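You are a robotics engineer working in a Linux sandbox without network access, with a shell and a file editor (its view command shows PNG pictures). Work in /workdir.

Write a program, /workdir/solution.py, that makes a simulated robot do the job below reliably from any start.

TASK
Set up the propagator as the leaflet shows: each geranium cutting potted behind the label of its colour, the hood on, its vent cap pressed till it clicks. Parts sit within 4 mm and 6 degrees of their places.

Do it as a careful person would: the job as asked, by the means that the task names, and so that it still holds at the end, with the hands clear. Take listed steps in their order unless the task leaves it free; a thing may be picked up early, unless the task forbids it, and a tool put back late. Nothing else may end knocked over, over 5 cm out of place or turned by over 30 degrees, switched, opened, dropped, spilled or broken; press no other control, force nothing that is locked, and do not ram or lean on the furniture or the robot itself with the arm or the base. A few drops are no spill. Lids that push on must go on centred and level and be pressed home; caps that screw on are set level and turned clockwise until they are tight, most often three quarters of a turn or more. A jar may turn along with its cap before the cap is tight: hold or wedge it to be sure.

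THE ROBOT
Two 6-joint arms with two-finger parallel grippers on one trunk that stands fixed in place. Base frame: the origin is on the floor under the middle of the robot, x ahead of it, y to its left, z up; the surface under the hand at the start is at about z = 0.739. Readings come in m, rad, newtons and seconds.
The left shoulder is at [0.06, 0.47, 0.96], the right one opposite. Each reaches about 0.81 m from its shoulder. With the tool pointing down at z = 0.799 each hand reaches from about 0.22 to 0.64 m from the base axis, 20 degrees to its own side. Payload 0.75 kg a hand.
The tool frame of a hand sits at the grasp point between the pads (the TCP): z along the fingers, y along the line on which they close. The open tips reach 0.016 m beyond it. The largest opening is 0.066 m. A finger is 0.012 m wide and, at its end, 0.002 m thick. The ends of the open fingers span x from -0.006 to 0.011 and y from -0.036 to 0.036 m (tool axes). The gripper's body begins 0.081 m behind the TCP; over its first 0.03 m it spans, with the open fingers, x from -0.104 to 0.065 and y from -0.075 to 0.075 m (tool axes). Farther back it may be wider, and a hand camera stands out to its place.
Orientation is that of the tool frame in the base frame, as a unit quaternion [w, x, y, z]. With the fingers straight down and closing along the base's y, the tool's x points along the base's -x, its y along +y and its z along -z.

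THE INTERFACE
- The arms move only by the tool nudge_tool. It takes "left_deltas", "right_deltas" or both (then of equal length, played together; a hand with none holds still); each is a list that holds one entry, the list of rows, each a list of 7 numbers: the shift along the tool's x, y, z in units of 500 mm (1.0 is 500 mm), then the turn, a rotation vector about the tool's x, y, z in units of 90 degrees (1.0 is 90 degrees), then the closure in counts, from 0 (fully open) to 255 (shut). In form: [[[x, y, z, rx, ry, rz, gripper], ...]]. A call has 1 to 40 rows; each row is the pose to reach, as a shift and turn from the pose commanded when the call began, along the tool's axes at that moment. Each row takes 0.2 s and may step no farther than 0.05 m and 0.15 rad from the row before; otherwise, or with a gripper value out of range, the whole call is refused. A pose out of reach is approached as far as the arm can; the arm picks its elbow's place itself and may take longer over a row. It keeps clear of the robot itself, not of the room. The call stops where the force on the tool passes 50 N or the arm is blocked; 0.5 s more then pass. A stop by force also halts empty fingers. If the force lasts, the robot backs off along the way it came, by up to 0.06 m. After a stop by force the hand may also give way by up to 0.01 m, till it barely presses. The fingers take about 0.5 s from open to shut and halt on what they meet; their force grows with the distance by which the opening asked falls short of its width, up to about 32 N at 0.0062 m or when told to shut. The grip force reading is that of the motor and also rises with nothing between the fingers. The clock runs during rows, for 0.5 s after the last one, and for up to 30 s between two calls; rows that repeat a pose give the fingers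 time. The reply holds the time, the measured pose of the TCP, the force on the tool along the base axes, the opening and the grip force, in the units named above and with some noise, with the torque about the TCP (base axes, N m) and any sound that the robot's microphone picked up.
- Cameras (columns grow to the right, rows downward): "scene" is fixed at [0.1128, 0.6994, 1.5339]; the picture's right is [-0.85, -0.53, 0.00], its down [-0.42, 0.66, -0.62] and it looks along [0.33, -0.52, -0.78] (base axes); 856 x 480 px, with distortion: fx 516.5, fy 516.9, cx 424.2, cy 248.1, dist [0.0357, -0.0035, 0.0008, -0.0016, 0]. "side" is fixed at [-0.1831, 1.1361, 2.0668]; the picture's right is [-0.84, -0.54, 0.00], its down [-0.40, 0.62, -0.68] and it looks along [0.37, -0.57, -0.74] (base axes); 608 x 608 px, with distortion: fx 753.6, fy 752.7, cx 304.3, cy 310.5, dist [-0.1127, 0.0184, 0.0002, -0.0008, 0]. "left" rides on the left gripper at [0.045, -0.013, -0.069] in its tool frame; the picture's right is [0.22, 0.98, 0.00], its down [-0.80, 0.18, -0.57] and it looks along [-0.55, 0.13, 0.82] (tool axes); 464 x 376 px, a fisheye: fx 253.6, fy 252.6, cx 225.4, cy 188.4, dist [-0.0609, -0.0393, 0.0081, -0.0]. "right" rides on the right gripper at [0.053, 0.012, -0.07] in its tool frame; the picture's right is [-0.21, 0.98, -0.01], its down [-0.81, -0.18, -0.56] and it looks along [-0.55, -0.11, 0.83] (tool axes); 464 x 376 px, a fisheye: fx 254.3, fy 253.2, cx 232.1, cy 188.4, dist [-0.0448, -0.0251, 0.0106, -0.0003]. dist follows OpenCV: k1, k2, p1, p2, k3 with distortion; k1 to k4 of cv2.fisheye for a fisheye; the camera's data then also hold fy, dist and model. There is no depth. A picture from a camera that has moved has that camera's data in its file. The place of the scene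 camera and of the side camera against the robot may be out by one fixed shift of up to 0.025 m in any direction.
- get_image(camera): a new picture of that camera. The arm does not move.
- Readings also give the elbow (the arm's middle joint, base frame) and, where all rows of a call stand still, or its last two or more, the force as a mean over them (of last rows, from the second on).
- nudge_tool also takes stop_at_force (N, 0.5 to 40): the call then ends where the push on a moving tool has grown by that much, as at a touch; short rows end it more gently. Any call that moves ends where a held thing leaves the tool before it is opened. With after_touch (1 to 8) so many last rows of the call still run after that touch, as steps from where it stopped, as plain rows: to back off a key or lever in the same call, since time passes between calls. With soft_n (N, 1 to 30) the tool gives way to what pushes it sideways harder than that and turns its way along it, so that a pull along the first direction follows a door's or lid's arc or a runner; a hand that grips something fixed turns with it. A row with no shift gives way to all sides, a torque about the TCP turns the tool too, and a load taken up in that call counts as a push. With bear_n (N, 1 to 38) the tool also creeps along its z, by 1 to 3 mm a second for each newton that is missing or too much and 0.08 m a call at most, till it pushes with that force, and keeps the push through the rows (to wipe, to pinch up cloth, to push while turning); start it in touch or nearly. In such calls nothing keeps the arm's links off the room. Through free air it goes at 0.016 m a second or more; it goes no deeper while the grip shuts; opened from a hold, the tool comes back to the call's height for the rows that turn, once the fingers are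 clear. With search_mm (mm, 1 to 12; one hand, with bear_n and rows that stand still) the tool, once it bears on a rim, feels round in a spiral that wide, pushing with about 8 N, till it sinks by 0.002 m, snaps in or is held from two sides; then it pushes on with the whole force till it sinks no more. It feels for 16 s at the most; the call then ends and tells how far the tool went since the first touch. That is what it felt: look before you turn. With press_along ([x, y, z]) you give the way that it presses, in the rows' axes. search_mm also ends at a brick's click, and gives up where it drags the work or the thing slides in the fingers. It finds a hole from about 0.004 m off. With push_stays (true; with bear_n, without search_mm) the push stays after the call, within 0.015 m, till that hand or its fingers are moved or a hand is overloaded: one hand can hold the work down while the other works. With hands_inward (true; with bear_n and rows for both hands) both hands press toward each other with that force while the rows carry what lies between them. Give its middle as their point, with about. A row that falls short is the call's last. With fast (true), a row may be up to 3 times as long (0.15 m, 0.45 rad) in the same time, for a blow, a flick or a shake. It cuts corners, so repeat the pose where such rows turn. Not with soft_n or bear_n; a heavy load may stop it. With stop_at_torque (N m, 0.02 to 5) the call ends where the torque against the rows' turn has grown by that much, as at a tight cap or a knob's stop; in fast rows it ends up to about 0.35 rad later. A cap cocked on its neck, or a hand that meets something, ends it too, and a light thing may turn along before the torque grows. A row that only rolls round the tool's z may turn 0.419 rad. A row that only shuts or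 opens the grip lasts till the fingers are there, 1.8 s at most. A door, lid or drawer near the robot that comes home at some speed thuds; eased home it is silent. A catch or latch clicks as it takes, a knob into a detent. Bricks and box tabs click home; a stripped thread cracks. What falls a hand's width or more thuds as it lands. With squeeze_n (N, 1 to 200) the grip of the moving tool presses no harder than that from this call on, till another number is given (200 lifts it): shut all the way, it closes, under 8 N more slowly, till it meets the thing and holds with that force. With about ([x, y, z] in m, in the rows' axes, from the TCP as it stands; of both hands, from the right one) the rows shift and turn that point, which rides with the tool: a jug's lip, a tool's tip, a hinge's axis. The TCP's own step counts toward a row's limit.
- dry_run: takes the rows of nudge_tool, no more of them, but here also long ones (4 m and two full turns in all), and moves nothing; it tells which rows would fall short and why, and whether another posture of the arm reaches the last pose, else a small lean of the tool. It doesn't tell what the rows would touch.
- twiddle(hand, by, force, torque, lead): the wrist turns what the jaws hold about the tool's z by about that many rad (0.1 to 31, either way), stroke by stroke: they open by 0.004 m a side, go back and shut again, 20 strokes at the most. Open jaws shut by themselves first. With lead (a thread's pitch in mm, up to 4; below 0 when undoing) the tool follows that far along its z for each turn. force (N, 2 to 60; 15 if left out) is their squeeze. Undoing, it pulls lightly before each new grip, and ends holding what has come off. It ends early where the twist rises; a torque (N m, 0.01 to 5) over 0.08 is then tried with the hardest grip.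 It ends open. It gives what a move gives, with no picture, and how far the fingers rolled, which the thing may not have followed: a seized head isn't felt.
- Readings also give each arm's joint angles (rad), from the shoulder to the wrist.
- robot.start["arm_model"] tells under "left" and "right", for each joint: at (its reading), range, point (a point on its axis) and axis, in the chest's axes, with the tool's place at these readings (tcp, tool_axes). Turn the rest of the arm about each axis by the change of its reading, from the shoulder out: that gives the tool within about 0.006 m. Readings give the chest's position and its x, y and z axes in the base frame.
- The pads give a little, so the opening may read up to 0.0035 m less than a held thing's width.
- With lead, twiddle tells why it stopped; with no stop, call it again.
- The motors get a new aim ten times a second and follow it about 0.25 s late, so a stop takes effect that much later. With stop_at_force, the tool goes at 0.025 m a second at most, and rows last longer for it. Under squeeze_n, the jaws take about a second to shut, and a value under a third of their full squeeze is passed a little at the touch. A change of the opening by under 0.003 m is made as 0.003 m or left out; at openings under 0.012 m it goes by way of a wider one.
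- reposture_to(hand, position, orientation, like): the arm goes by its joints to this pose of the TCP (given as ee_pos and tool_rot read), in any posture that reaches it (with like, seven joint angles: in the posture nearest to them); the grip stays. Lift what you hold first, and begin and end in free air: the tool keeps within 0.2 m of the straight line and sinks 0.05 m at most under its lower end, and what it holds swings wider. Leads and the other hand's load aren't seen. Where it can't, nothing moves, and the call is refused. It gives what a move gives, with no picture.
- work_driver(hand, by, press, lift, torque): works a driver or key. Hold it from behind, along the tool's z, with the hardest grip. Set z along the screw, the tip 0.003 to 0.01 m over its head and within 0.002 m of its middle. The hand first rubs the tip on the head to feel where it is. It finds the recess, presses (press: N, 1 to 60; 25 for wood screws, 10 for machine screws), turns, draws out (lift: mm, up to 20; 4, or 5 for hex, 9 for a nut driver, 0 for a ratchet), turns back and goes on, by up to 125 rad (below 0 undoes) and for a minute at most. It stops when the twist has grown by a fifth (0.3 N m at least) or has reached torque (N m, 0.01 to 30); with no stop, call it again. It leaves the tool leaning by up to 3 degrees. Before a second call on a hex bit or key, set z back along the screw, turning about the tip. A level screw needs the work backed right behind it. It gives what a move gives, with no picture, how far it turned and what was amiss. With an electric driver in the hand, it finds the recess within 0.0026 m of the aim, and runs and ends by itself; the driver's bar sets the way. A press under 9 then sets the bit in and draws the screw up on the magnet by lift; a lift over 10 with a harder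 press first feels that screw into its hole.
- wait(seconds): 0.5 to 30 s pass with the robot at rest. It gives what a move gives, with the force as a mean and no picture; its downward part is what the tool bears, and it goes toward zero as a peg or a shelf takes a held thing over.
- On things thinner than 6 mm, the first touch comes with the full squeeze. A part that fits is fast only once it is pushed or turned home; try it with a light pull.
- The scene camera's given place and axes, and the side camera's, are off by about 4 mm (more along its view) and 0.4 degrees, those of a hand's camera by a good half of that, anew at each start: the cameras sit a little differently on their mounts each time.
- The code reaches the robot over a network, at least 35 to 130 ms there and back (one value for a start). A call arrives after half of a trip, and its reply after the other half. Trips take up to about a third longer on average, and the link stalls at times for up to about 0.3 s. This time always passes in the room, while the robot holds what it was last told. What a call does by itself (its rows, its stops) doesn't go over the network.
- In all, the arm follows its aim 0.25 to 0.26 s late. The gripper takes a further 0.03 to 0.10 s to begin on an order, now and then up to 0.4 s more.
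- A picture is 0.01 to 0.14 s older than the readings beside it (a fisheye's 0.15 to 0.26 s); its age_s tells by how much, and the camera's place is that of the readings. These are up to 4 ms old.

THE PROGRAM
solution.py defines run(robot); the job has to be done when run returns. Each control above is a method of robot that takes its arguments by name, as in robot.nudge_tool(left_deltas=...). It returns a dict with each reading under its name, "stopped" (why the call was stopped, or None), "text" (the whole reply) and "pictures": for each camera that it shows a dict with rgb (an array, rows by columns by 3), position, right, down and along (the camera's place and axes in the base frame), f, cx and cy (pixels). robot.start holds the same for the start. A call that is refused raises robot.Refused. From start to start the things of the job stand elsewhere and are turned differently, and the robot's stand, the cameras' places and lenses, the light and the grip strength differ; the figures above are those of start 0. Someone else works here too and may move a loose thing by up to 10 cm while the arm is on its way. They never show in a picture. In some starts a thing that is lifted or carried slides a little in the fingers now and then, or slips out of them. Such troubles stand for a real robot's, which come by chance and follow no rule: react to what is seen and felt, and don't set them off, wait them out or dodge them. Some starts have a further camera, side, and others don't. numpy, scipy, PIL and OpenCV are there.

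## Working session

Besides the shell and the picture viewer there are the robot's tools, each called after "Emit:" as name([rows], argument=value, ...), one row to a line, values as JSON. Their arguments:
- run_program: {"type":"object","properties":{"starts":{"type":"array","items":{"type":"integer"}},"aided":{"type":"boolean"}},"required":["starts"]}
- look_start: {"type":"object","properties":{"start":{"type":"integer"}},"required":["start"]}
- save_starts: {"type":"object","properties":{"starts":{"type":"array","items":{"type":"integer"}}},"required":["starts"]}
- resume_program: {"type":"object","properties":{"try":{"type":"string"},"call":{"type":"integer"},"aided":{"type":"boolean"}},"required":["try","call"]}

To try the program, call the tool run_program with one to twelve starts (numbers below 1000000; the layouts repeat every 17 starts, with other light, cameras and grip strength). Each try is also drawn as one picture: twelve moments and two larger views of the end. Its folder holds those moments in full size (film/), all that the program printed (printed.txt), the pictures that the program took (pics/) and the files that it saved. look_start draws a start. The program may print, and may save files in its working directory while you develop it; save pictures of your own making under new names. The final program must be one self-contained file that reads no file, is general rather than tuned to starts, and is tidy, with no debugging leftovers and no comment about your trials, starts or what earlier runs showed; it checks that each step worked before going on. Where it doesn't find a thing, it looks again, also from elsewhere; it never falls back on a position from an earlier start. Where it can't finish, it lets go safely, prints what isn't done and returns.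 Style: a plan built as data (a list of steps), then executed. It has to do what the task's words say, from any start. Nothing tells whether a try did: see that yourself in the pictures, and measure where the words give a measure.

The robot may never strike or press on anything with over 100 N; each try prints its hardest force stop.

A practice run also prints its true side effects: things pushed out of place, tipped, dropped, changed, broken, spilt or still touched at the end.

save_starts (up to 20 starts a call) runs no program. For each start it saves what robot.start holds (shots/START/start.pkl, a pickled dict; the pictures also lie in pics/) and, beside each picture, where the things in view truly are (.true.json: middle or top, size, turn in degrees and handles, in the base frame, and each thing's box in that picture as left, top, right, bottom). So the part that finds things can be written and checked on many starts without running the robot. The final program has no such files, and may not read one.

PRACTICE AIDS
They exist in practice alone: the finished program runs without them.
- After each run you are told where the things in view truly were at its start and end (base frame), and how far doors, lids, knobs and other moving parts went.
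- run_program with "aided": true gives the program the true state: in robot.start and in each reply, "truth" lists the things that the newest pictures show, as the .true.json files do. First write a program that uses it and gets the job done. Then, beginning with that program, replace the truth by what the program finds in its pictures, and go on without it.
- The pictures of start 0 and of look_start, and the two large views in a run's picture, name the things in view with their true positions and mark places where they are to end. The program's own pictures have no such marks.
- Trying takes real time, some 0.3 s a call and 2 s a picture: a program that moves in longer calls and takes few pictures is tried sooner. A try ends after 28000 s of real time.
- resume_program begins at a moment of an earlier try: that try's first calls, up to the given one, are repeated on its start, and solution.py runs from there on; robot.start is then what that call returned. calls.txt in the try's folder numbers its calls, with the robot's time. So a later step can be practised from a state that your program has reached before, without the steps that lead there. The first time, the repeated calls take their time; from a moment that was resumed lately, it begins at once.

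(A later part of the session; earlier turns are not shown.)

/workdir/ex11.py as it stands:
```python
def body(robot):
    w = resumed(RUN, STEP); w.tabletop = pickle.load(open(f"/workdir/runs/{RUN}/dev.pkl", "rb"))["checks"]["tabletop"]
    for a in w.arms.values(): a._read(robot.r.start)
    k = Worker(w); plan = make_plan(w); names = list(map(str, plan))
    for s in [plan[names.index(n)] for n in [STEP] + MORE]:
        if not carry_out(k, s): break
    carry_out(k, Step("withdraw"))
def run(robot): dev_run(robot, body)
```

View /workdir/v/a.png

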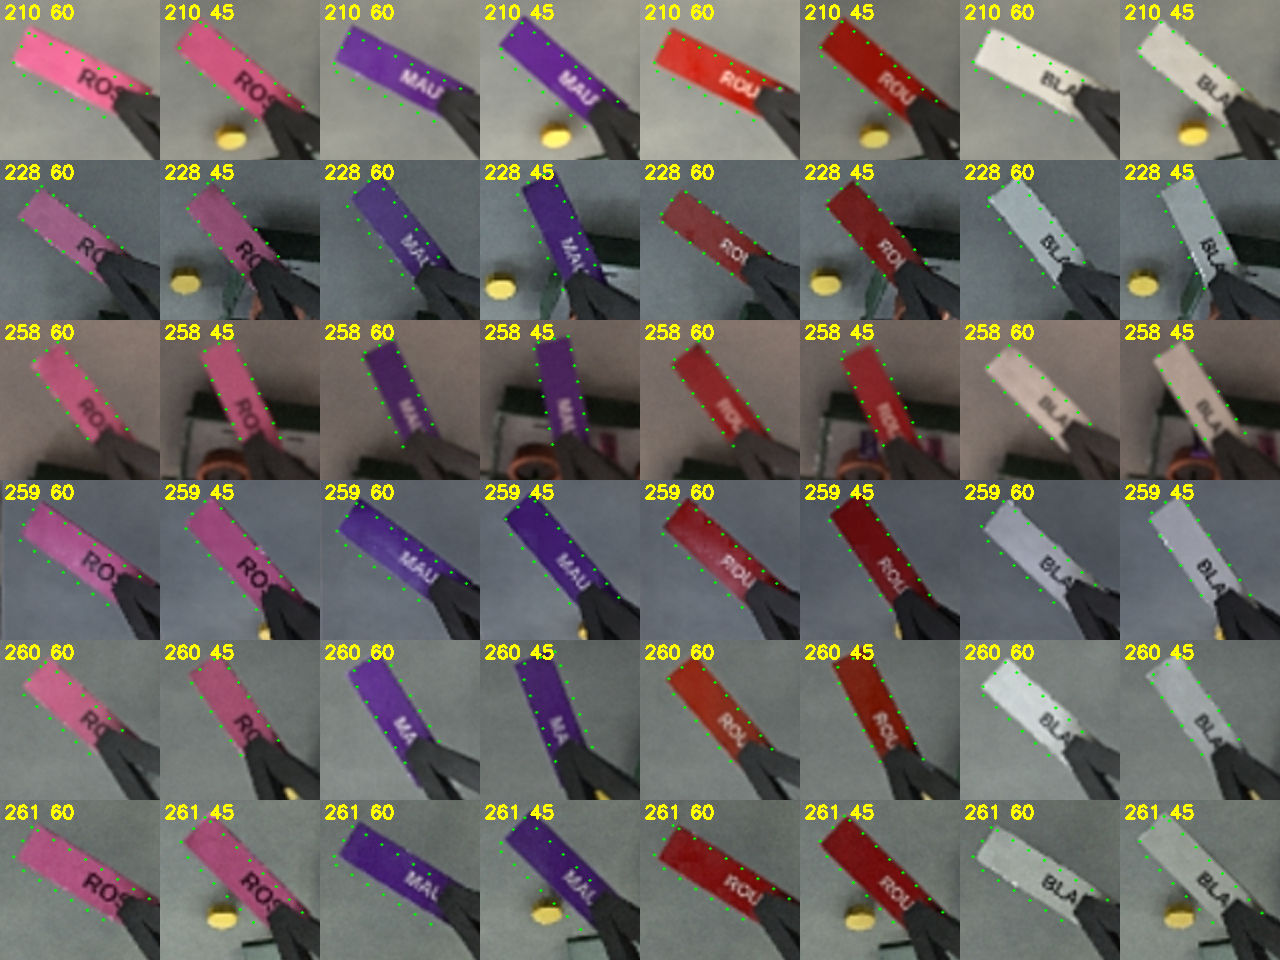

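```bash
cd /workdir && cmp solution.py solution_061.py && echo same && cat src_061/*.py | cmp - solution.py && echo built-same && python lint.py; wc solution.py; grep -n -E "open\(|pickle|truth|imwrite|\.save\(|np\.load|import " solution.py | head -30; grep -n -i -E "trial|start [0-9]|earlier run|debug|TODO" solution.py | head
```

```text
same
built-same
once: ['run', '__post_init__', '__str__']
attr never read: set()
long: [] 2218
[]
  2217  12411 107501 solution.py
7:import contextlib
8:import heapq
9:import itertools
10:import math
11:import re
12:from dataclasses import dataclass, field
14:import cv2
15:import numpy as np
16:from scipy.spatial import ConvexHull
17:from scipy.spatial.transform import Rotation
```

```bash
cd /workdir && cat src/80_plan.py && sed -n 1,30p solution.py
```

```text
# ---------------------------------------------------------------- the job

ATTEMPTS = 8


@dataclass
class Step:
    action: str  # a method of Worker, which tells whether the step is seen to be done
    arguments: tuple = ()

    def parts(self):
        return [each.parent if isinstance(each, Seat) else each for each in self.arguments[:2]]

    def __str__(self):
        return " ".join([self.action, *(part.name for part in self.parts()[:1])])


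def make_plan(world):
    """The leaflet's steps. The labels that stand freest on the rack, and could topple, come first."""
    parts, row = world.parts, list(zip(LEAFLET_ORDER, PLACES))

    def on(part, parent, *place):
        return parts[part], Seat(parts[parent], pose(np.array(place) * MM))

    grid = on("grid", "base", 0, 0, 28)
    pots = [on(f"{colour} pot", "grid", x, POT_ROW, -20) for colour, x in row[::-1]]
    cuttings = [on(f"{colour} cutting", f"{colour} pot", 0, 0, 4.5) for colour, _ in row]
    labels = [on(f"{colour} label", "grid", x, LABEL_ROW, -20) for colour, x in row[::-1]]
    labels.sort(key=lambda job: -np.linalg.norm(world.off_groove(job[0])))
    hood, cap = on("hood", "base", 0, 0, 40), on("cap", "hood", VENT, 0, 93)
    return [
        *(Step("seat", job) for job in (grid, *pots)),
        Step("stage", (*hood, cuttings)),
        *(Step("seat", job) for job in (*cuttings, *labels)),
        Step("stage", (*on("cap", "base", VENT, 0, 133), [hood])),
        Step("inspect", (parts["grid"],)),
        *(Step("seat", job) for job in (grid, *pots, *cuttings, *labels, hood)),
        Step("inspect", (parts["hood"],)),
        *(Step("seat", job) for job in (hood, cap)),
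        Step("press", (parts["cap"],)),
    ]


def carry_out(worker, step):
    """Work at a step until it is seen to be done. False if that doesn't come about."""
    def is_ready():
        return all(part.root().parent for part in step.parts())

    troubled = False
    worker.lookout.vouched.clear()
    for _ in range(ATTEMPTS):
        try:
            if troubled or not is_ready():
                worker.recover()
            troubled = False
            if is_ready() and getattr(worker, step.action)(*step.arguments):
                return True
        except (Trouble, worker.world.robot.Refused) as trouble:
            print(f"{step}: {trouble}")
            troubled = True
    return False


def run(robot):
    worker = Worker(World(robot))
    carry_out(worker, Step("survey"))
    plan = make_plan(worker.world)
    left_over = list(itertools.dropwhile(lambda step: carry_out(worker, step), plan))
    carry_out(worker, Step("withdraw"))
    print("Not done: " + ", ".join(dict.fromkeys(map(str, left_over))) if left_over else "The propagator is set up.")
"""Sets up the propagator: grid, pots, cuttings, labels, hood and vent cap, in the leaflet's order.

The robot finds the parts by their colours and fits models of them to the edges in its pictures. One belief holds
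their poses together with the errors of arms and cameras, so every look sharpens both. The job is a list of steps
(make_plan); each is worked at until it is seen, felt or heard to be done (carry_out).
"""
import contextlib
import heapq
import itertools
import math
import re
from dataclasses import dataclass, field

import cv2
import numpy as np
from scipy.spatial import ConvexHull
from scipy.spatial.transform import Rotation

MM = 0.001
DEG = math.pi / 180
X, Y, Z = np.eye(3)


# ---------------------------------------------------------------- poses (4 x 4)

def rotation(vector):
    return cv2.Rodrigues(np.asarray(vector, float))[0]


def rotation_vector(matrix):
```

```bash
cd /workdir; sed -n 1,60p sm.py; ls -d */ | head -30
```

```text
import sys,re,glob
for d in sorted(sum((glob.glob(f'/workdir/runs/{a}*') for a in sys.argv[1:]),[])):
    o=[]
    for l in open(d+'/log.txt'):
        w=re.sub(r' +',' ',l.strip()).replace('[ ','[').split(' ',2)
        if len(w)<3: continue
        n,_,t=w
        if t.startswith('FIND'):
            m=re.search(r' (-?\d\.\d\d)\+(\d\.\d\d)',t); e=re.search(r'err\[(.*?)\]',t); e=max(abs(float(x)) for x in e.group(1).split()) if e else 0
            if 'NONE' in t or e>14 or float(m[1])+float(m[2])<.9 or int(n)>40: o.append(f'{n}:{re.split(" err| of",t)[0]} e{e:.0f}')
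        elif t.startswith('INSERT') and 'False' in t: o.append(f'{n}:ins-'+''.join(x[:2] for x in t[7:t.index('False')].split()))
        elif t.startswith('SEAT') and 'False' in t: o.append(f'{n}:{t[:t.index("err")-1] if "err" in t else t}')
        elif t.startswith('ROUTE') and 'array' in t: o.append(f'{n}:relay-'+''.join(x[:2] for x in re.split(r' \d',t[6:])[0].split()))
        elif t.startswith('SLIDE') and max(map(int,re.findall(r'\d+',t)[:3]))>8: o.append(f'{n}:'+t)
        elif t.startswith(('PRINT','TEXT')) : o.append(f'{n}:'+t.split(' ',1)[1].replace('nudge_tool ','').replace('is not where it was','GONE')[:70])
        elif 'Error' in l: o.append(l.strip()[:150])
    p=[]
    for x in o:
        if not p or x!=p[-1]: p.append(x)
    p=re.sub(r'\d+:seat [a-z ]+: the ([a-z ]+) GONE \| (\d+):FIND [a-z ]+ 0.[6-9].\+[01]\.[089]. e[0-9]\b',r'\2:moved \1',' | '.join(p)); p=re.sub(r'(\d+:(ins-\w+))( \| \d+:\2)+',lambda m:m[1]+'x%d'%(m[0].count('|')+1),p).split(' | ')
    print('##',d.split('/')[-1],' | '.join(p[:12]+p[12:][-1:]))
pics/
runs/
shots/
src/
src_029/
src_031/
src_041/
src_044/
src_046/
src_047/
src_055/
src_057/
src_059/
src_061/
start0/
v/
```

Emit:
run_program(starts=[270,271,272,273,274,275,276,277,278,279])

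```text
start 270: the program ran to its end; ended at 781 s after 444 calls; force stops 0; side effects: cut plant3 is still touched; picture: runs/066_start270/film.png
truly, at the start (base frame, m): propagator base middle [0.488, 0.087, 0.768], turned 95.0 degrees; pot grid middle [0.334, 0.103, 0.749], turned -89.0 degrees; clay pot middle [0.316, 0.305, 0.771], turned -75.0 degrees; red geranium cutting middle [0.384, -0.209, 0.794], turned -177.0 degrees; red plant label middle [0.549, 0.495, 0.781], turned -72.0 degrees; clay pot middle [0.354, 0.438, 0.771], turned -89.0 degrees; white geranium cutting middle [0.543, -0.199, 0.794], turned -89.0 degrees; white plant label middle [0.576, 0.412, 0.781], turned 106.0 degrees; clay pot middle [0.443, 0.357, 0.771], turned -86.0 degrees; pink geranium cutting middle [0.372, -0.084, 0.794], turned 138.0 degrees; pink plant label middle [0.604, 0.363, 0.781], turned -73.0 degrees; clay pot middle [0.483, 0.458, 0.771], turned -89.0 degrees; purple geranium cutting middle [0.485, -0.109, 0.794], turned -101.0 degrees; purple plant label middle [0.596, 0.437, 0.781], turned 112.0 degrees; clear hood middle [0.652, 0.129, 0.801], turned -85.0 degrees; vent cap middle [0.651, -0.135, 0.754], turned -95.0 degrees
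truly, at the end (base frame, m): propagator base middle [0.487, 0.087, 0.768], turned 95.0 degrees; pot grid middle [0.488, 0.086, 0.776], turned -85.0 degrees; clay pot middle [0.498, 0.118, 0.778], turned -40.0 degrees; red geranium cutting middle [0.492, 0.186, 0.806], turned -162.0 degrees; red plant label middle [0.549, 0.495, 0.781], turned -72.0 degrees; clay pot middle [0.503, 0.053, 0.778], turned -174.0 degrees; white geranium cutting middle [0.495, 0.119, 0.806], turned -43.0 degrees; white plant label middle [0.576, 0.412, 0.781], turned 106.0 degrees; clay pot middle [0.508, -0.012, 0.778], turned -155.0 degrees; pink geranium cutting middle [0.502, 0.051, 0.806], turned 135.0 degrees; pink plant label middle [0.604, 0.363, 0.781], turned -73.0 degrees; clay pot middle [0.492, 0.184, 0.778], turned -128.0 degrees; purple geranium cutting middle [0.32, -0.67, 1.019], turned 144.0 degrees; purple plant label middle [0.596, 0.437, 0.781], turned 112.0 degrees; clear hood middle [0.652, 0.129, 0.801], turned -85.0 degrees; vent cap middle [0.651, -0.135, 0.754], turned -95.0 degrees
seat purple cutting: the fingers missed the purple cutting
seat purple cutting: the fingers missed the purple cutting
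seat purple cutting: the fingers missed the purple cutting
seat purple cutting: the fingers missed the purple cutting
seat purple cutting: the fingers missed the purple cutting
seat purple cutting: the fingers missed the purple cutting
seat purple cutting: the fingers missed the purple cutting
seat purple cutting: the fingers missed the purple cutting
Not done: seat purple cutting, seat purple label, seat red label, seat white label, seat pink label, stage cap, inspect grid, seat grid, seat purple pot, seat pink pot, seat white pot, seat red pot, seat red cutting, seat white cutting, seat pink cutting, seat hood, inspect hood, seat cap, press cap

start 271: the program ran to its end; ended at 862 s after 486 calls; force stops 0; side effects: none; picture: runs/066_start271/film.png
truly, at the start (base frame, m): propagator base middle [0.465, 0.279, 0.758], turned -87.0 degrees; pot grid middle [0.329, 0.276, 0.739], turned -91.0 degrees; clay pot middle [0.259, 0.513, 0.761], turned -116.0 degrees; red geranium cutting middle [0.447, 0.05, 0.785], turned -64.0 degrees; red plant label middle [0.587, 0.574, 0.771], turned -73.0 degrees; clay pot middle [0.306, 0.613, 0.761], turned -84.0 degrees; white geranium cutting middle [0.492, -0.059, 0.785], turned 46.0 degrees; white plant label middle [0.607, 0.665, 0.771], turned 96.0 degrees; clay pot middle [0.425, 0.513, 0.761], turned -88.0 degrees; pink geranium cutting middle [0.367, 0.084, 0.785], turned -124.0 degrees; pink plant label middle [0.58, 0.627, 0.771], turned -84.0 degrees; clay pot middle [0.451, 0.592, 0.761], turned -101.0 degrees; purple geranium cutting middle [0.332, -0.05, 0.785], turned -113.0 degrees; purple plant label middle [0.588, 0.525, 0.771], turned -99.0 degrees; clear hood middle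 [0.606, 0.293, 0.792], turned -86.0 degrees; vent cap middle [0.597, 0.077, 0.744], turned -53.0 degrees
truly, at the end (base frame, m): propagator base middle [0.463, 0.307, 0.758], turned -89.0 degrees; pot grid middle [0.464, 0.306, 0.767], turned -89.0 degrees; clay pot middle [0.474, 0.406, 0.769], turned -78.0 degrees; red geranium cutting middle [0.474, 0.405, 0.797], turned -49.0 degrees; red plant label middle [0.587, 0.574, 0.771], turned -73.0 degrees; clay pot middle [0.477, 0.206, 0.769], turned -158.0 degrees; white geranium cutting middle [0.477, 0.34, 0.797], turned -176.0 degrees; white plant label middle [0.421, 0.316, 0.772], turned 1.0 degrees; clay pot middle [0.474, 0.339, 0.769], turned -164.0 degrees; pink geranium cutting middle [0.477, 0.273, 0.797], turned -92.0 degrees; pink plant label middle [0.43, 0.272, 0.774], turned 91.0 degrees; clay pot middle [0.476, 0.272, 0.769], turned -100.0 degrees; purple geranium cutting middle [0.479, 0.207, 0.797], turned -1.0 degrees; purple plant label middle [0.431, 0.205, 0.773], turned 91.0 degrees; clear hood middle [0.606, 0.293, 0.792], turned -86.0 degrees; vent cap middle [0.597, 0.077, 0.744], turned -53.0 degrees
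seat grid: the grid is not where it was
seat white label: the white label is not seen in its place
seat white label: the fingers missed the white label
seat white label: no hand can get at the white label
seat white label: the white label is not where it was
seat white label: the white label is not where it was
seat white label: the fingers missed the white label
seat white label: the white label is not where it was
seat white label: no hand can get at the white label
Not done: seat white label, seat red label, stage cap, inspect grid, seat grid, seat purple pot, seat pink pot, seat white pot, seat red pot, seat red cutting, seat white cutting, seat pink cutting, seat purple cutting, seat pink label, seat purple label, seat hood, inspect hood, seat cap, press cap

start 272: the program ran to its end; ended at 1001 s after 522 calls; force stops 0; side effects: none; picture: runs/066_start272/film.png
truly, at the start (base frame, m): propagator base middle [0.521, 0.179, 0.761], turned -89.0 degrees; pot grid middle [0.385, 0.17, 0.743], turned -91.0 degrees; clay pot middle [0.334, 0.381, 0.764], turned -134.0 degrees; red geranium cutting middle [0.476, -0.03, 0.787], turned -19.0 degrees; red plant label middle [0.62, 0.561, 0.774], turned 104.0 degrees; clay pot middle [0.301, 0.502, 0.764], turned 80.0 degrees; white geranium cutting middle [0.393, -0.042, 0.787], turned -107.0 degrees; white plant label middle [0.614, 0.422, 0.774], turned 94.0 degrees; clay pot middle [0.456, 0.371, 0.764], turned -86.0 degrees; pink geranium cutting middle [0.405, -0.129, 0.787], turned -169.0 degrees; pink plant label middle [0.594, 0.471, 0.774], turned 94.0 degrees; clay pot middle [0.46, 0.485, 0.764], turned 160.0 degrees; purple geranium cutting middle [0.467, -0.141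, 0.787], turned -83.0 degrees; purple plant label middle [0.592, 0.518, 0.774], turned 99.0 degrees; clear hood middle [0.677, 0.097, 0.794], turned -92.0 degrees; vent cap middle [0.609, -0.155, 0.748], turned -110.0 degrees
truly, at the end (base frame, m): propagator base middle [0.519, 0.179, 0.761], turned -90.0 degrees; pot grid middle [0.52, 0.18, 0.77], turned -90.0 degrees; clay pot middle [0.531, 0.147, 0.771], turned -103.0 degrees; red geranium cutting middle [0.527, 0.274, 0.798], turned -32.0 degrees; red plant label middle [0.485, 0.276, 0.776], turned -90.0 degrees; clay pot middle [0.531, 0.083, 0.771], turned 99.0 degrees; white geranium cutting middle [0.529, 0.211, 0.798], turned -15.0 degrees; white plant label middle [0.484, 0.212, 0.776], turned -90.0 degrees; clay pot middle [0.53, 0.276, 0.771], turned -80.0 degrees; pink geranium cutting middle [0.532, 0.147, 0.798], turned -94.0 degrees; pink plant label middle [0.485, 0.147, 0.776], turned 90.0 degrees; clay pot middle [0.53, 0.212, 0.771], turned 120.0 degrees; purple geranium cutting middle [0.531, 0.081, 0.798], turned -136.0 degrees; purple plant label middle [0.486, 0.083, 0.776], turned 90.0 degrees; clear hood middle [0.518, 0.181, 0.832], turned -90.0 degrees; vent cap middle [0.519, 0.095, 0.874], turned -66.0 degrees
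The propagator is set up.

start 273: the program ran to its end; ended at 954 s after 499 calls; force stops 0; side effects: none; picture: runs/066_start273/film.png
truly, at the start (base frame, m): propagator base middle [0.487, 0.141, 0.773], turned -90.0 degrees; pot grid middle [0.352, 0.152, 0.753], turned -92.0 degrees; clay pot middle [0.358, 0.352, 0.775], turned -127.0 degrees; red geranium cutting middle [0.442, -0.067, 0.8], turned -118.0 degrees; red plant label middle [0.563, 0.482, 0.785], turned 73.0 degrees; clay pot middle [0.292, 0.507, 0.775], turned -98.0 degrees; white geranium cutting middle [0.356, -0.171, 0.8], turned -126.0 degrees; white plant label middle [0.532, 0.39, 0.785], turned 93.0 degrees; clay pot middle [0.456, 0.342, 0.775], turned -71.0 degrees; pink geranium cutting middle [0.362, -0.034, 0.8], turned -134.0 degrees; pink plant label middle [0.564, 0.428, 0.785], turned 82.0 degrees; clay pot middle [0.396, 0.481, 0.775], turned -118.0 degrees; purple geranium cutting middle [0.472, -0.187, 0.8], turned -43.0 degrees; purple plant label middle [0.531, 0.343, 0.785], turned 88.0 degrees; clear hood middle [0.65, 0.07, 0.807], turned -83.0 degrees; vent cap middle [0.601, -0.119, 0.758], turned -98.0 degrees
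truly, at the end (base frame, m): propagator base middle [0.485, 0.143, 0.773], turned -89.0 degrees; pot grid middle [0.485, 0.142, 0.781], turned -89.0 degrees; clay pot middle [0.498, 0.109, 0.783], turned 175.0 degrees; red geranium cutting middle [0.492, 0.245, 0.812], turned -109.0 degrees; red plant label middle [0.446, 0.243, 0.788], turned -89.0 degrees; clay pot middle [0.496, 0.177, 0.783], turned -140.0 degrees; white geranium cutting middle [0.494, 0.176, 0.812], turned -28.0 degrees; white plant label middle [0.448, 0.176, 0.788], turned 91.0 degrees; clay pot middle [0.499, 0.041, 0.783], turned -54.0 degrees; pink geranium cutting middle [0.498, 0.109, 0.812], turned -143.0 degrees; pink plant label middle [0.45, 0.108, 0.788], turned -89.0 degrees; clay pot middle [0.495, 0.244, 0.783], turned -175.0 degrees; purple geranium cutting middle [0.502, 0.04, 0.812], turned -65.0 degrees; purple plant label middle [0.452, 0.039, 0.788], turned 91.0 degrees; clear hood middle [0.485, 0.144, 0.847], turned -89.0 degrees; vent cap middle [0.487, 0.054, 0.891], turned -68.0 degrees
The propagator is set up.

start 274: the program ran to its end; ended at 1021 s after 542 calls; force stops 0; side effects: none; picture: runs/066_start274/film.png
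truly, at the start (base frame, m): propagator base middle [0.464, 0.041, 0.754], turned -107.0 degrees; pot grid middle [0.318, 0.101, 0.736], turned 88.0 degrees; clay pot middle [0.323, 0.297, 0.756], turned -73.0 degrees; red geranium cutting middle [0.358, -0.245, 0.779], turned -78.0 degrees; red plant label middle [0.52, 0.389, 0.767], turned 125.0 degrees; clay pot middle [0.33, 0.394, 0.756], turned -100.0 degrees; white geranium cutting middle [0.407, -0.303, 0.779], turned -90.0 degrees; white plant label middle [0.532, 0.357, 0.767], turned 115.0 degrees; clay pot middle [0.439, 0.252, 0.756], turned -93.0 degrees; pink geranium cutting middle [0.45, -0.211, 0.779], turned -113.0 degrees; pink plant label middle [0.574, 0.324, 0.767], turned 101.0 degrees; clay pot middle [0.414, 0.328, 0.756], turned -80.0 degrees; purple geranium cutting middle [0.327, -0.085, 0.779], turned -99.0 degrees; purple plant label middle [0.586, 0.269, 0.767], turned 113.0 degrees; clear hood middle [0.616, 0.019, 0.786], turned -101.0 degrees; vent cap middle [0.536, -0.202, 0.741], turned -103.0 degrees
truly, at the end (base frame, m): propagator base middle [0.459, 0.04, 0.754], turned -107.0 degrees; pot grid middle [0.459, 0.039, 0.762], turned -107.0 degrees; clay pot middle [0.497, 0.127, 0.764], turned 78.0 degrees; red geranium cutting middle [0.498, 0.128, 0.79], turned 100.0 degrees; red plant label middle [0.453, 0.14, 0.769], turned 73.0 degrees; clay pot middle [0.479, 0.066, 0.764], turned 22.0 degrees; white geranium cutting middle [0.478, 0.068, 0.79], turned -122.0 degrees; white plant label middle [0.436, 0.079, 0.769], turned 73.0 degrees; clay pot middle [0.46, 0.005, 0.764], turned 99.0 degrees; pink geranium cutting middle [0.461, 0.007, 0.79], turned -73.0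 degrees; pink plant label middle [0.416, 0.019, 0.769], turned 73.0 degrees; clay pot middle [0.442, -0.055, 0.764], turned -52.0 degrees; purple geranium cutting middle [0.444, -0.056, 0.79], turned -100.0 degrees; purple plant label middle [0.4, -0.042, 0.769], turned 73.0 degrees; clear hood middle [0.458, 0.039, 0.823], turned -107.0 degrees; vent cap middle [0.433, -0.042, 0.865], turned -91.0 degrees
The propagator is set up.

start 275: the program crashed; ended at 304 s after 154 calls; force stops 0; side effects: none; picture: runs/066_start275/film.png
truly, at the start (base frame, m): propagator base middle [0.501, 0.128, 0.769], turned -86.0 degrees; pot grid middle [0.356, 0.111, 0.75], turned -91.0 degrees; clay pot middle [0.33, 0.309, 0.772], turned -77.0 degrees; red geranium cutting middle [0.485, -0.154, 0.795], turned -123.0 degrees; red plant label middle [0.605, 0.401, 0.782], turned -133.0 degrees; clay pot middle [0.325, 0.464, 0.772], turned -55.0 degrees; white geranium cutting middle [0.424, -0.177, 0.795], turned -61.0 degrees; white plant label middle [0.535, 0.327, 0.782], turned 51.0 degrees; clay pot middle [0.459, 0.365, 0.772], turned -165.0 degrees; pink geranium cutting middle [0.434, -0.094, 0.795], turned -73.0 degrees; pink plant label middle [0.556, 0.372, 0.782], turned -123.0 degrees; clay pot middle [0.43, 0.452, 0.772], turned -85.0 degrees; purple geranium cutting middle [0.344, -0.085, 0.795], turned -105.0 degrees; purple plant label middle [0.627, 0.437, 0.782], turned 62.0 degrees; clear hood middle [0.652, 0.111, 0.802], turned -86.0 degrees; vent cap middle [0.632, -0.142, 0.755], turned -84.0 degrees
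truly, at the end (base frame, m): propagator base middle [0.499, 0.128, 0.769], turned -87.0 degrees; pot grid middle [0.5, 0.127, 0.778], turned -87.0 degrees; clay pot middle [0.51, 0.16, 0.779], turned -132.0 degrees; red geranium cutting middle [0.485, -0.154, 0.795], turned -123.0 degrees; red plant label middle [0.605, 0.401, 0.782], turned -133.0 degrees; clay pot middle [0.508, 0.227, 0.779], turned -110.0 degrees; white geranium cutting middle [0.424, -0.177, 0.795], turned -61.0 degrees; white plant label middle [0.535, 0.327, 0.782], turned 51.0 degrees; clay pot middle [0.517, 0.029, 0.779], turned -130.0 degrees; pink geranium cutting middle [0.434, -0.094, 0.795], turned -73.0 degrees; pink plant label middle [0.556, 0.372, 0.782], turned -123.0 degrees; clay pot middle [0.514, 0.095, 0.779], turned -80.0 degrees; purple geranium cutting middle [0.344, -0.085, 0.795], turned -105.0 degrees; purple plant label middle [0.627, 0.437, 0.782], turned 62.0 degrees; clear hood middle [0.652, 0.111, 0.802], turned -86.0 degrees; vent cap middle [0.632, -0.142, 0.755], turned -84.0 degrees
Traceback (most recent call last):
  File "solution.py", line 2215, in run
    left_over = list(itertools.dropwhile(lambda step: carry_out(worker, step), plan))
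  File "solution.py", line 2215, in <lambda>
    left_over = list(itertools.dropwhile(lambda step: carry_out(worker, step), plan))
                                                      ~~~~~~~~~^^^^^^^^^^^^^^
  File "solution.py", line 2203, in carry_out
    if is_ready() and getattr(worker, step.action)(*step.arguments):
                      ~~~~~~~~~~~~~~~~~~~~~~~~~~~~^^^^^^^^^^^^^^^^^
  File "solution.py", line 2070, in stage
    hold = choose_route(self.world, part, seat, DETOUR / 5, foreseen)
  File "solution.py", line 1755, in choose_route
    best = choose_hold(world, part, part.pose, seat, foreseen=foreseen)
  File "solution.py", line 1707, in choose_hold
    to_come = [(other.shape, place.pose(world) @ inverse(other.pose) @ other.model) for other, place in foreseen]
                                                         ^^^^^^^^^^
  File "solution.py", line 521, in pose
    return self.at(self.belief.mean)
           ~~~~~~~^^^^^^^^^^^^^^^^^^
  File "solution.py", line 511, in at
    return self.parent.at(state) @ local @ twist(state[self.own])
           ^^^^^^^^^^^^^^
AttributeError: 'NoneType' object has no attribute 'at'

start 276: the program ran to its end; ended at 941 s after 510 calls; force stops 0; side effects: none; picture: runs/066_start276/film.png
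truly, at the start (base frame, m): propagator base middle [0.498, 0.326, 0.77], turned -90.0 degrees; pot grid middle [0.343, 0.315, 0.751], turned -80.0 degrees; clay pot middle [0.319, 0.504, 0.773], turned -102.0 degrees; red geranium cutting middle [0.331, -0.015, 0.797], turned -77.0 degrees; red plant label middle [0.506, 0.606, 0.783], turned 116.0 degrees; clay pot middle [0.36, 0.658, 0.773], turned -126.0 degrees; white geranium cutting middle [0.311, 0.111, 0.797], turned -89.0 degrees; white plant label middle [0.476, 0.71, 0.783], turned -66.0 degrees; clay pot middle [0.389, 0.531, 0.773], turned -64.0 degrees; pink geranium cutting middle [0.501, -0.02, 0.797], turned -75.0 degrees; pink plant label middle [0.538, 0.594, 0.783], turned -59.0 degrees; clay pot middle [0.433, 0.6, 0.773], turned -79.0 degrees; purple geranium cutting middle [0.447, 0.103, 0.797], turned 85.0 degrees; purple plant label middle [0.511, 0.667, 0.783], turned 101.0 degrees; clear hood middle [0.643, 0.279, 0.804], turned -87.0 degrees; vent cap middle [0.623, 0.06, 0.756], turned -81.0 degrees
truly, at the end (base frame, m): propagator base middle [0.496, 0.328, 0.77], turned -91.0 degrees; pot grid middle [0.497, 0.327, 0.779], turned -91.0 degrees; clay pot middle [0.51, 0.429, 0.781], turned -67.0 degrees; red geranium cutting middle [0.511, 0.428, 0.809], turned 64.0 degrees; red plant label middle [0.461, 0.43, 0.786], turned 89.0 degrees; clay pot middle [0.508, 0.294, 0.781], turned -109.0 degrees; white geranium cutting middle [0.507, 0.363, 0.809], turned -114.0 degrees; white plant label middle [0.46, 0.36, 0.786], turned -91.0 degrees; clay pot middle [0.508, 0.362, 0.781], turned -19.0 degrees; pink geranium cutting middle [0.507, 0.293, 0.809], turned 21.0 degrees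; pink plant label middle [0.46, 0.293, 0.786], turned -91.0 degrees; clay pot middle [0.507, 0.226, 0.781], turned -136.0 degrees; purple geranium cutting middle [0.507, 0.228, 0.809], turned 59.0 degrees; purple plant label middle [0.46, 0.226, 0.786], turned -91.0 degrees; clear hood middle [0.496, 0.329, 0.844], turned -91.0 degrees; vent cap middle [0.494, 0.239, 0.889], turned -67.0 degrees
The propagator is set up.

start 277: the program ran to its end; ended at 938 s after 515 calls; force stops 0; side effects: none; picture: runs/066_start277/film.png
truly, at the start (base frame, m): propagator base middle [0.487, 0.284, 0.768], turned -88.0 degrees; pot grid middle [0.322, 0.308, 0.75], turned -88.0 degrees; clay pot middle [0.279, 0.504, 0.771], turned -72.0 degrees; red geranium cutting middle [0.509, 0.084, 0.794], turned -85.0 degrees; red plant label middle [0.643, 0.616, 0.78], turned -86.0 degrees; clay pot middle [0.261, 0.619, 0.771], turned -59.0 degrees; white geranium cutting middle [0.295, 0.108, 0.794], turned -36.0 degrees; white plant label middle [0.637, 0.559, 0.78], turned -94.0 degrees; clay pot middle [0.438, 0.483, 0.771], turned -105.0 degrees; pink geranium cutting middle [0.333, -0.028, 0.794], turned -130.0 degrees; pink plant label middle [0.637, 0.521, 0.78], turned -81.0 degrees; clay pot middle [0.372, 0.581, 0.771], turned -121.0 degrees; purple geranium cutting middle [0.502, 0.006, 0.794], turned -120.0 degrees; purple plant label middle [0.643, 0.697, 0.78], turned -81.0 degrees; clear hood middle [0.641, 0.293, 0.801], turned -77.0 degrees; vent cap middle [0.58, 0.117, 0.755], turned 37.0 degrees
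truly, at the end (base frame, m): propagator base middle [0.487, 0.284, 0.768], turned -87.0 degrees; pot grid middle [0.488, 0.283, 0.776], turned -88.0 degrees; clay pot middle [0.5, 0.252, 0.778], turned -143.0 degrees; red geranium cutting middle [0.492, 0.383, 0.805], turned -96.0 degrees; red plant label middle [0.45, 0.378, 0.783], turned -88.0 degrees; clay pot middle [0.503, 0.187, 0.778], turned -102.0 degrees; white geranium cutting middle [0.494, 0.317, 0.805], turned -33.0 degrees; white plant label middle [0.451, 0.315, 0.783], turned 92.0 degrees; clay pot middle [0.498, 0.317, 0.778], turned 3.0 degrees; pink geranium cutting middle [0.5, 0.253, 0.805], turned -7.0 degrees; pink plant label middle [0.454, 0.25, 0.783], turned -88.0 degrees; clay pot middle [0.495, 0.382, 0.778], turned -73.0 degrees; purple geranium cutting middle [0.505, 0.188, 0.805], turned -30.0 degrees; purple plant label middle [0.456, 0.186, 0.783], turned 92.0 degrees; clear hood middle [0.487, 0.285, 0.839], turned -88.0 degrees; vent cap middle [0.49, 0.199, 0.881], turned -19.0 degrees
The propagator is set up.

start 278: the program ran to its end; ended at 1045 s after 569 calls; force stops 0; side effects: none; picture: runs/066_start278/film.png
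truly, at the start (base frame, m): propagator base middle [0.47, 0.285, 0.759], turned -75.0 degrees; pot grid middle [0.337, 0.275, 0.74], turned 102.0 degrees; clay pot middle [0.337, 0.467, 0.762], turned -82.0 degrees; red geranium cutting middle [0.473, 0.032, 0.786], turned -52.0 degrees; red plant label middle [0.551, 0.568, 0.772], turned 81.0 degrees; clay pot middle [0.302, 0.648, 0.762], turned -80.0 degrees; white geranium cutting middle [0.367, 0.056, 0.786], turned -60.0 degrees; white plant label middle [0.495, 0.483, 0.772], turned -113.0 degrees; clay pot middle [0.423, 0.485, 0.762], turned -82.0 degrees; pink geranium cutting middle [0.378, -0.063, 0.786], turned -99.0 degrees; pink plant label middle [0.535, 0.524, 0.772], turned -98.0 degrees; clay pot middle [0.409, 0.609, 0.762], turned -103.0 degrees; purple geranium cutting middle [0.43, -0.025, 0.786], turned 119.0 degrees; purple plant label middle [0.55, 0.623, 0.772], turned -106.0 degrees; clear hood middle [0.651, 0.223, 0.793], turned -75.0 degrees; vent cap middle [0.566, 0.036, 0.745], turned -113.0 degrees
truly, at the end (base frame, m): propagator base middle [0.461, 0.283, 0.759], turned -77.0 degrees; pot grid middle [0.462, 0.283, 0.768], turned -76.0 degrees; clay pot middle [0.496, 0.188, 0.77], turned -81.0 degrees; red geranium cutting middle [0.45, 0.386, 0.798], turned 146.0 degrees; red plant label middle [0.403, 0.373, 0.775], turned -77.0 degrees; clay pot middle [0.481, 0.253, 0.77], turned -153.0 degrees; white geranium cutting middle [0.463, 0.318, 0.798], turned -61.0 degrees; white plant label middle [0.418, 0.307, 0.775], turned 103.0 degrees; clay pot middle [0.465, 0.319, 0.77], turned -70.0 degrees; pink geranium cutting middle [0.481, 0.254, 0.798], turned -8.0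 degrees; pink plant label middle [0.433, 0.242, 0.775], turned 103.0 degrees; clay pot middle [0.449, 0.384, 0.77], turned -59.0 degrees; purple geranium cutting middle [0.497, 0.188, 0.798], turned -126.0 degrees; purple plant label middle [0.449, 0.176, 0.775], turned 104.0 degrees; clear hood middle [0.459, 0.284, 0.832], turned -77.0 degrees; vent cap middle [0.48, 0.198, 0.876], turned -155.0 degrees
seat purple cutting: the fingers missed the purple cutting
seat purple cutting: the fingers missed the purple cutting
The propagator is set up.

start 279: the program ran to its end; ended at 1236 s after 627 calls; force stops 0; side effects: none; picture: runs/066_start279/film.png
truly, at the start (base frame, m): propagator base middle [0.525, 0.184, 0.766], turned -98.0 degrees; pot grid middle [0.37, 0.246, 0.748], turned -95.0 degrees; clay pot middle [0.394, 0.457, 0.769], turned -109.0 degrees; red geranium cutting middle [0.437, -0.033, 0.792], turned -91.0 degrees; red plant label middle [0.623, 0.457, 0.778], turned 99.0 degrees; clay pot middle [0.413, 0.548, 0.769], turned -86.0 degrees; white geranium cutting middle [0.317, -0.089, 0.792], turned -104.0 degrees; white plant label middle [0.652, 0.425, 0.778], turned 103.0 degrees; clay pot middle [0.475, 0.412, 0.769], turned -104.0 degrees; pink geranium cutting middle [0.335, 0.0, 0.792], turned 158.0 degrees; pink plant label middle [0.645, 0.566, 0.778], turned 103.0 degrees; clay pot middle [0.5, 0.526, 0.769], turned -83.0 degrees; purple geranium cutting middle [0.486, -0.103, 0.792], turned -68.0 degrees; purple plant label middle [0.623, 0.508, 0.778], turned 97.0 degrees; clear hood middle [0.676, 0.164, 0.799], turned -104.0 degrees; vent cap middle [0.519, -0.005, 0.752], turned -93.0 degrees
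truly, at the end (base frame, m): propagator base middle [0.516, 0.182, 0.766], turned -101.0 degrees; pot grid middle [0.515, 0.183, 0.774], turned -101.0 degrees; clay pot middle [0.533, 0.212, 0.776], turned 17.0 degrees; red geranium cutting middle [0.543, 0.276, 0.804], turned -102.0 degrees; red plant label middle [0.499, 0.285, 0.781], turned 79.0 degrees; clay pot middle [0.521, 0.149, 0.776], turned 19.0 degrees; white geranium cutting middle [0.534, 0.214, 0.804], turned -129.0 degrees; white plant label middle [0.487, 0.221, 0.781], turned -101.0 degrees; clay pot middle [0.546, 0.276, 0.776], turned -174.0 degrees; pink geranium cutting middle [0.521, 0.146, 0.804], turned 164.0 degrees; pink plant label middle [0.474, 0.158, 0.781], turned 79.0 degrees; clay pot middle [0.508, 0.084, 0.776], turned -169.0 degrees; purple geranium cutting middle [0.509, 0.086, 0.804], turned -14.0 degrees; purple plant label middle [0.461, 0.095, 0.781], turned 79.0 degrees; clear hood middle [0.516, 0.181, 0.837], turned -101.0 degrees; vent cap middle [0.5, 0.097, 0.88], turned -84.0 degrees
seat pink pot: the pink pot is not where it was
seat white pot: the white pot is not where it was
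The propagator is set up.
```

```bash
cd /workdir
ls runs/066_start270 runs/066_start270/pics | head -20; ls runs/066_start270/pics | wc -l; wc -l src/*; cat mk.sh rs.sh lr.sh
```

```text
runs/066_start270:
calls.txt
film
film.png
pics
printed.txt
solution.py

runs/066_start270/pics:
000_left.json
000_left.png
000_right.json
000_right.png
000_scene.json
000_scene.png
000_side.json
000_side.png
001_scene.json
001_scene.png
002_side.json
276
   107 src/10_geometry.py
   134 src/20_solids.py
   108 src/25_kit.py
    80 src/30_picture.py
   102 src/40_world.py
   208 src/45_fitting.py
   299 src/50_arm.py
   239 src/55_scene.py
   168 src/60_survey.py
   207 src/65_lookout.py
   145 src/70_handling.py
   350 src/75_worker.py
    70 src/80_plan.py
  2217 total
cat src/*.py dev.py ex8.py > solution.py
# rs.sh RUN "step" "['more steps']"
cd /workdir; (cat src/*.py dev.py; echo; echo "RUN, STEP, MORE = '$1', '$2', ${3:-[]}"; cat ex11.py) > solution.py
#!/bin/bash
# lr.sh RUN firstcall lastcall [grep] [width]
sed 's/  */ /g;s/^ //' /workdir/runs/$1*/log.txt | awk -v a=$2 -v b=$3 '$1>=a&&$1<=b' | grep -E "${4:-.}" | cut -d' ' -f1,3- | cut -c1-${5:-150}
```

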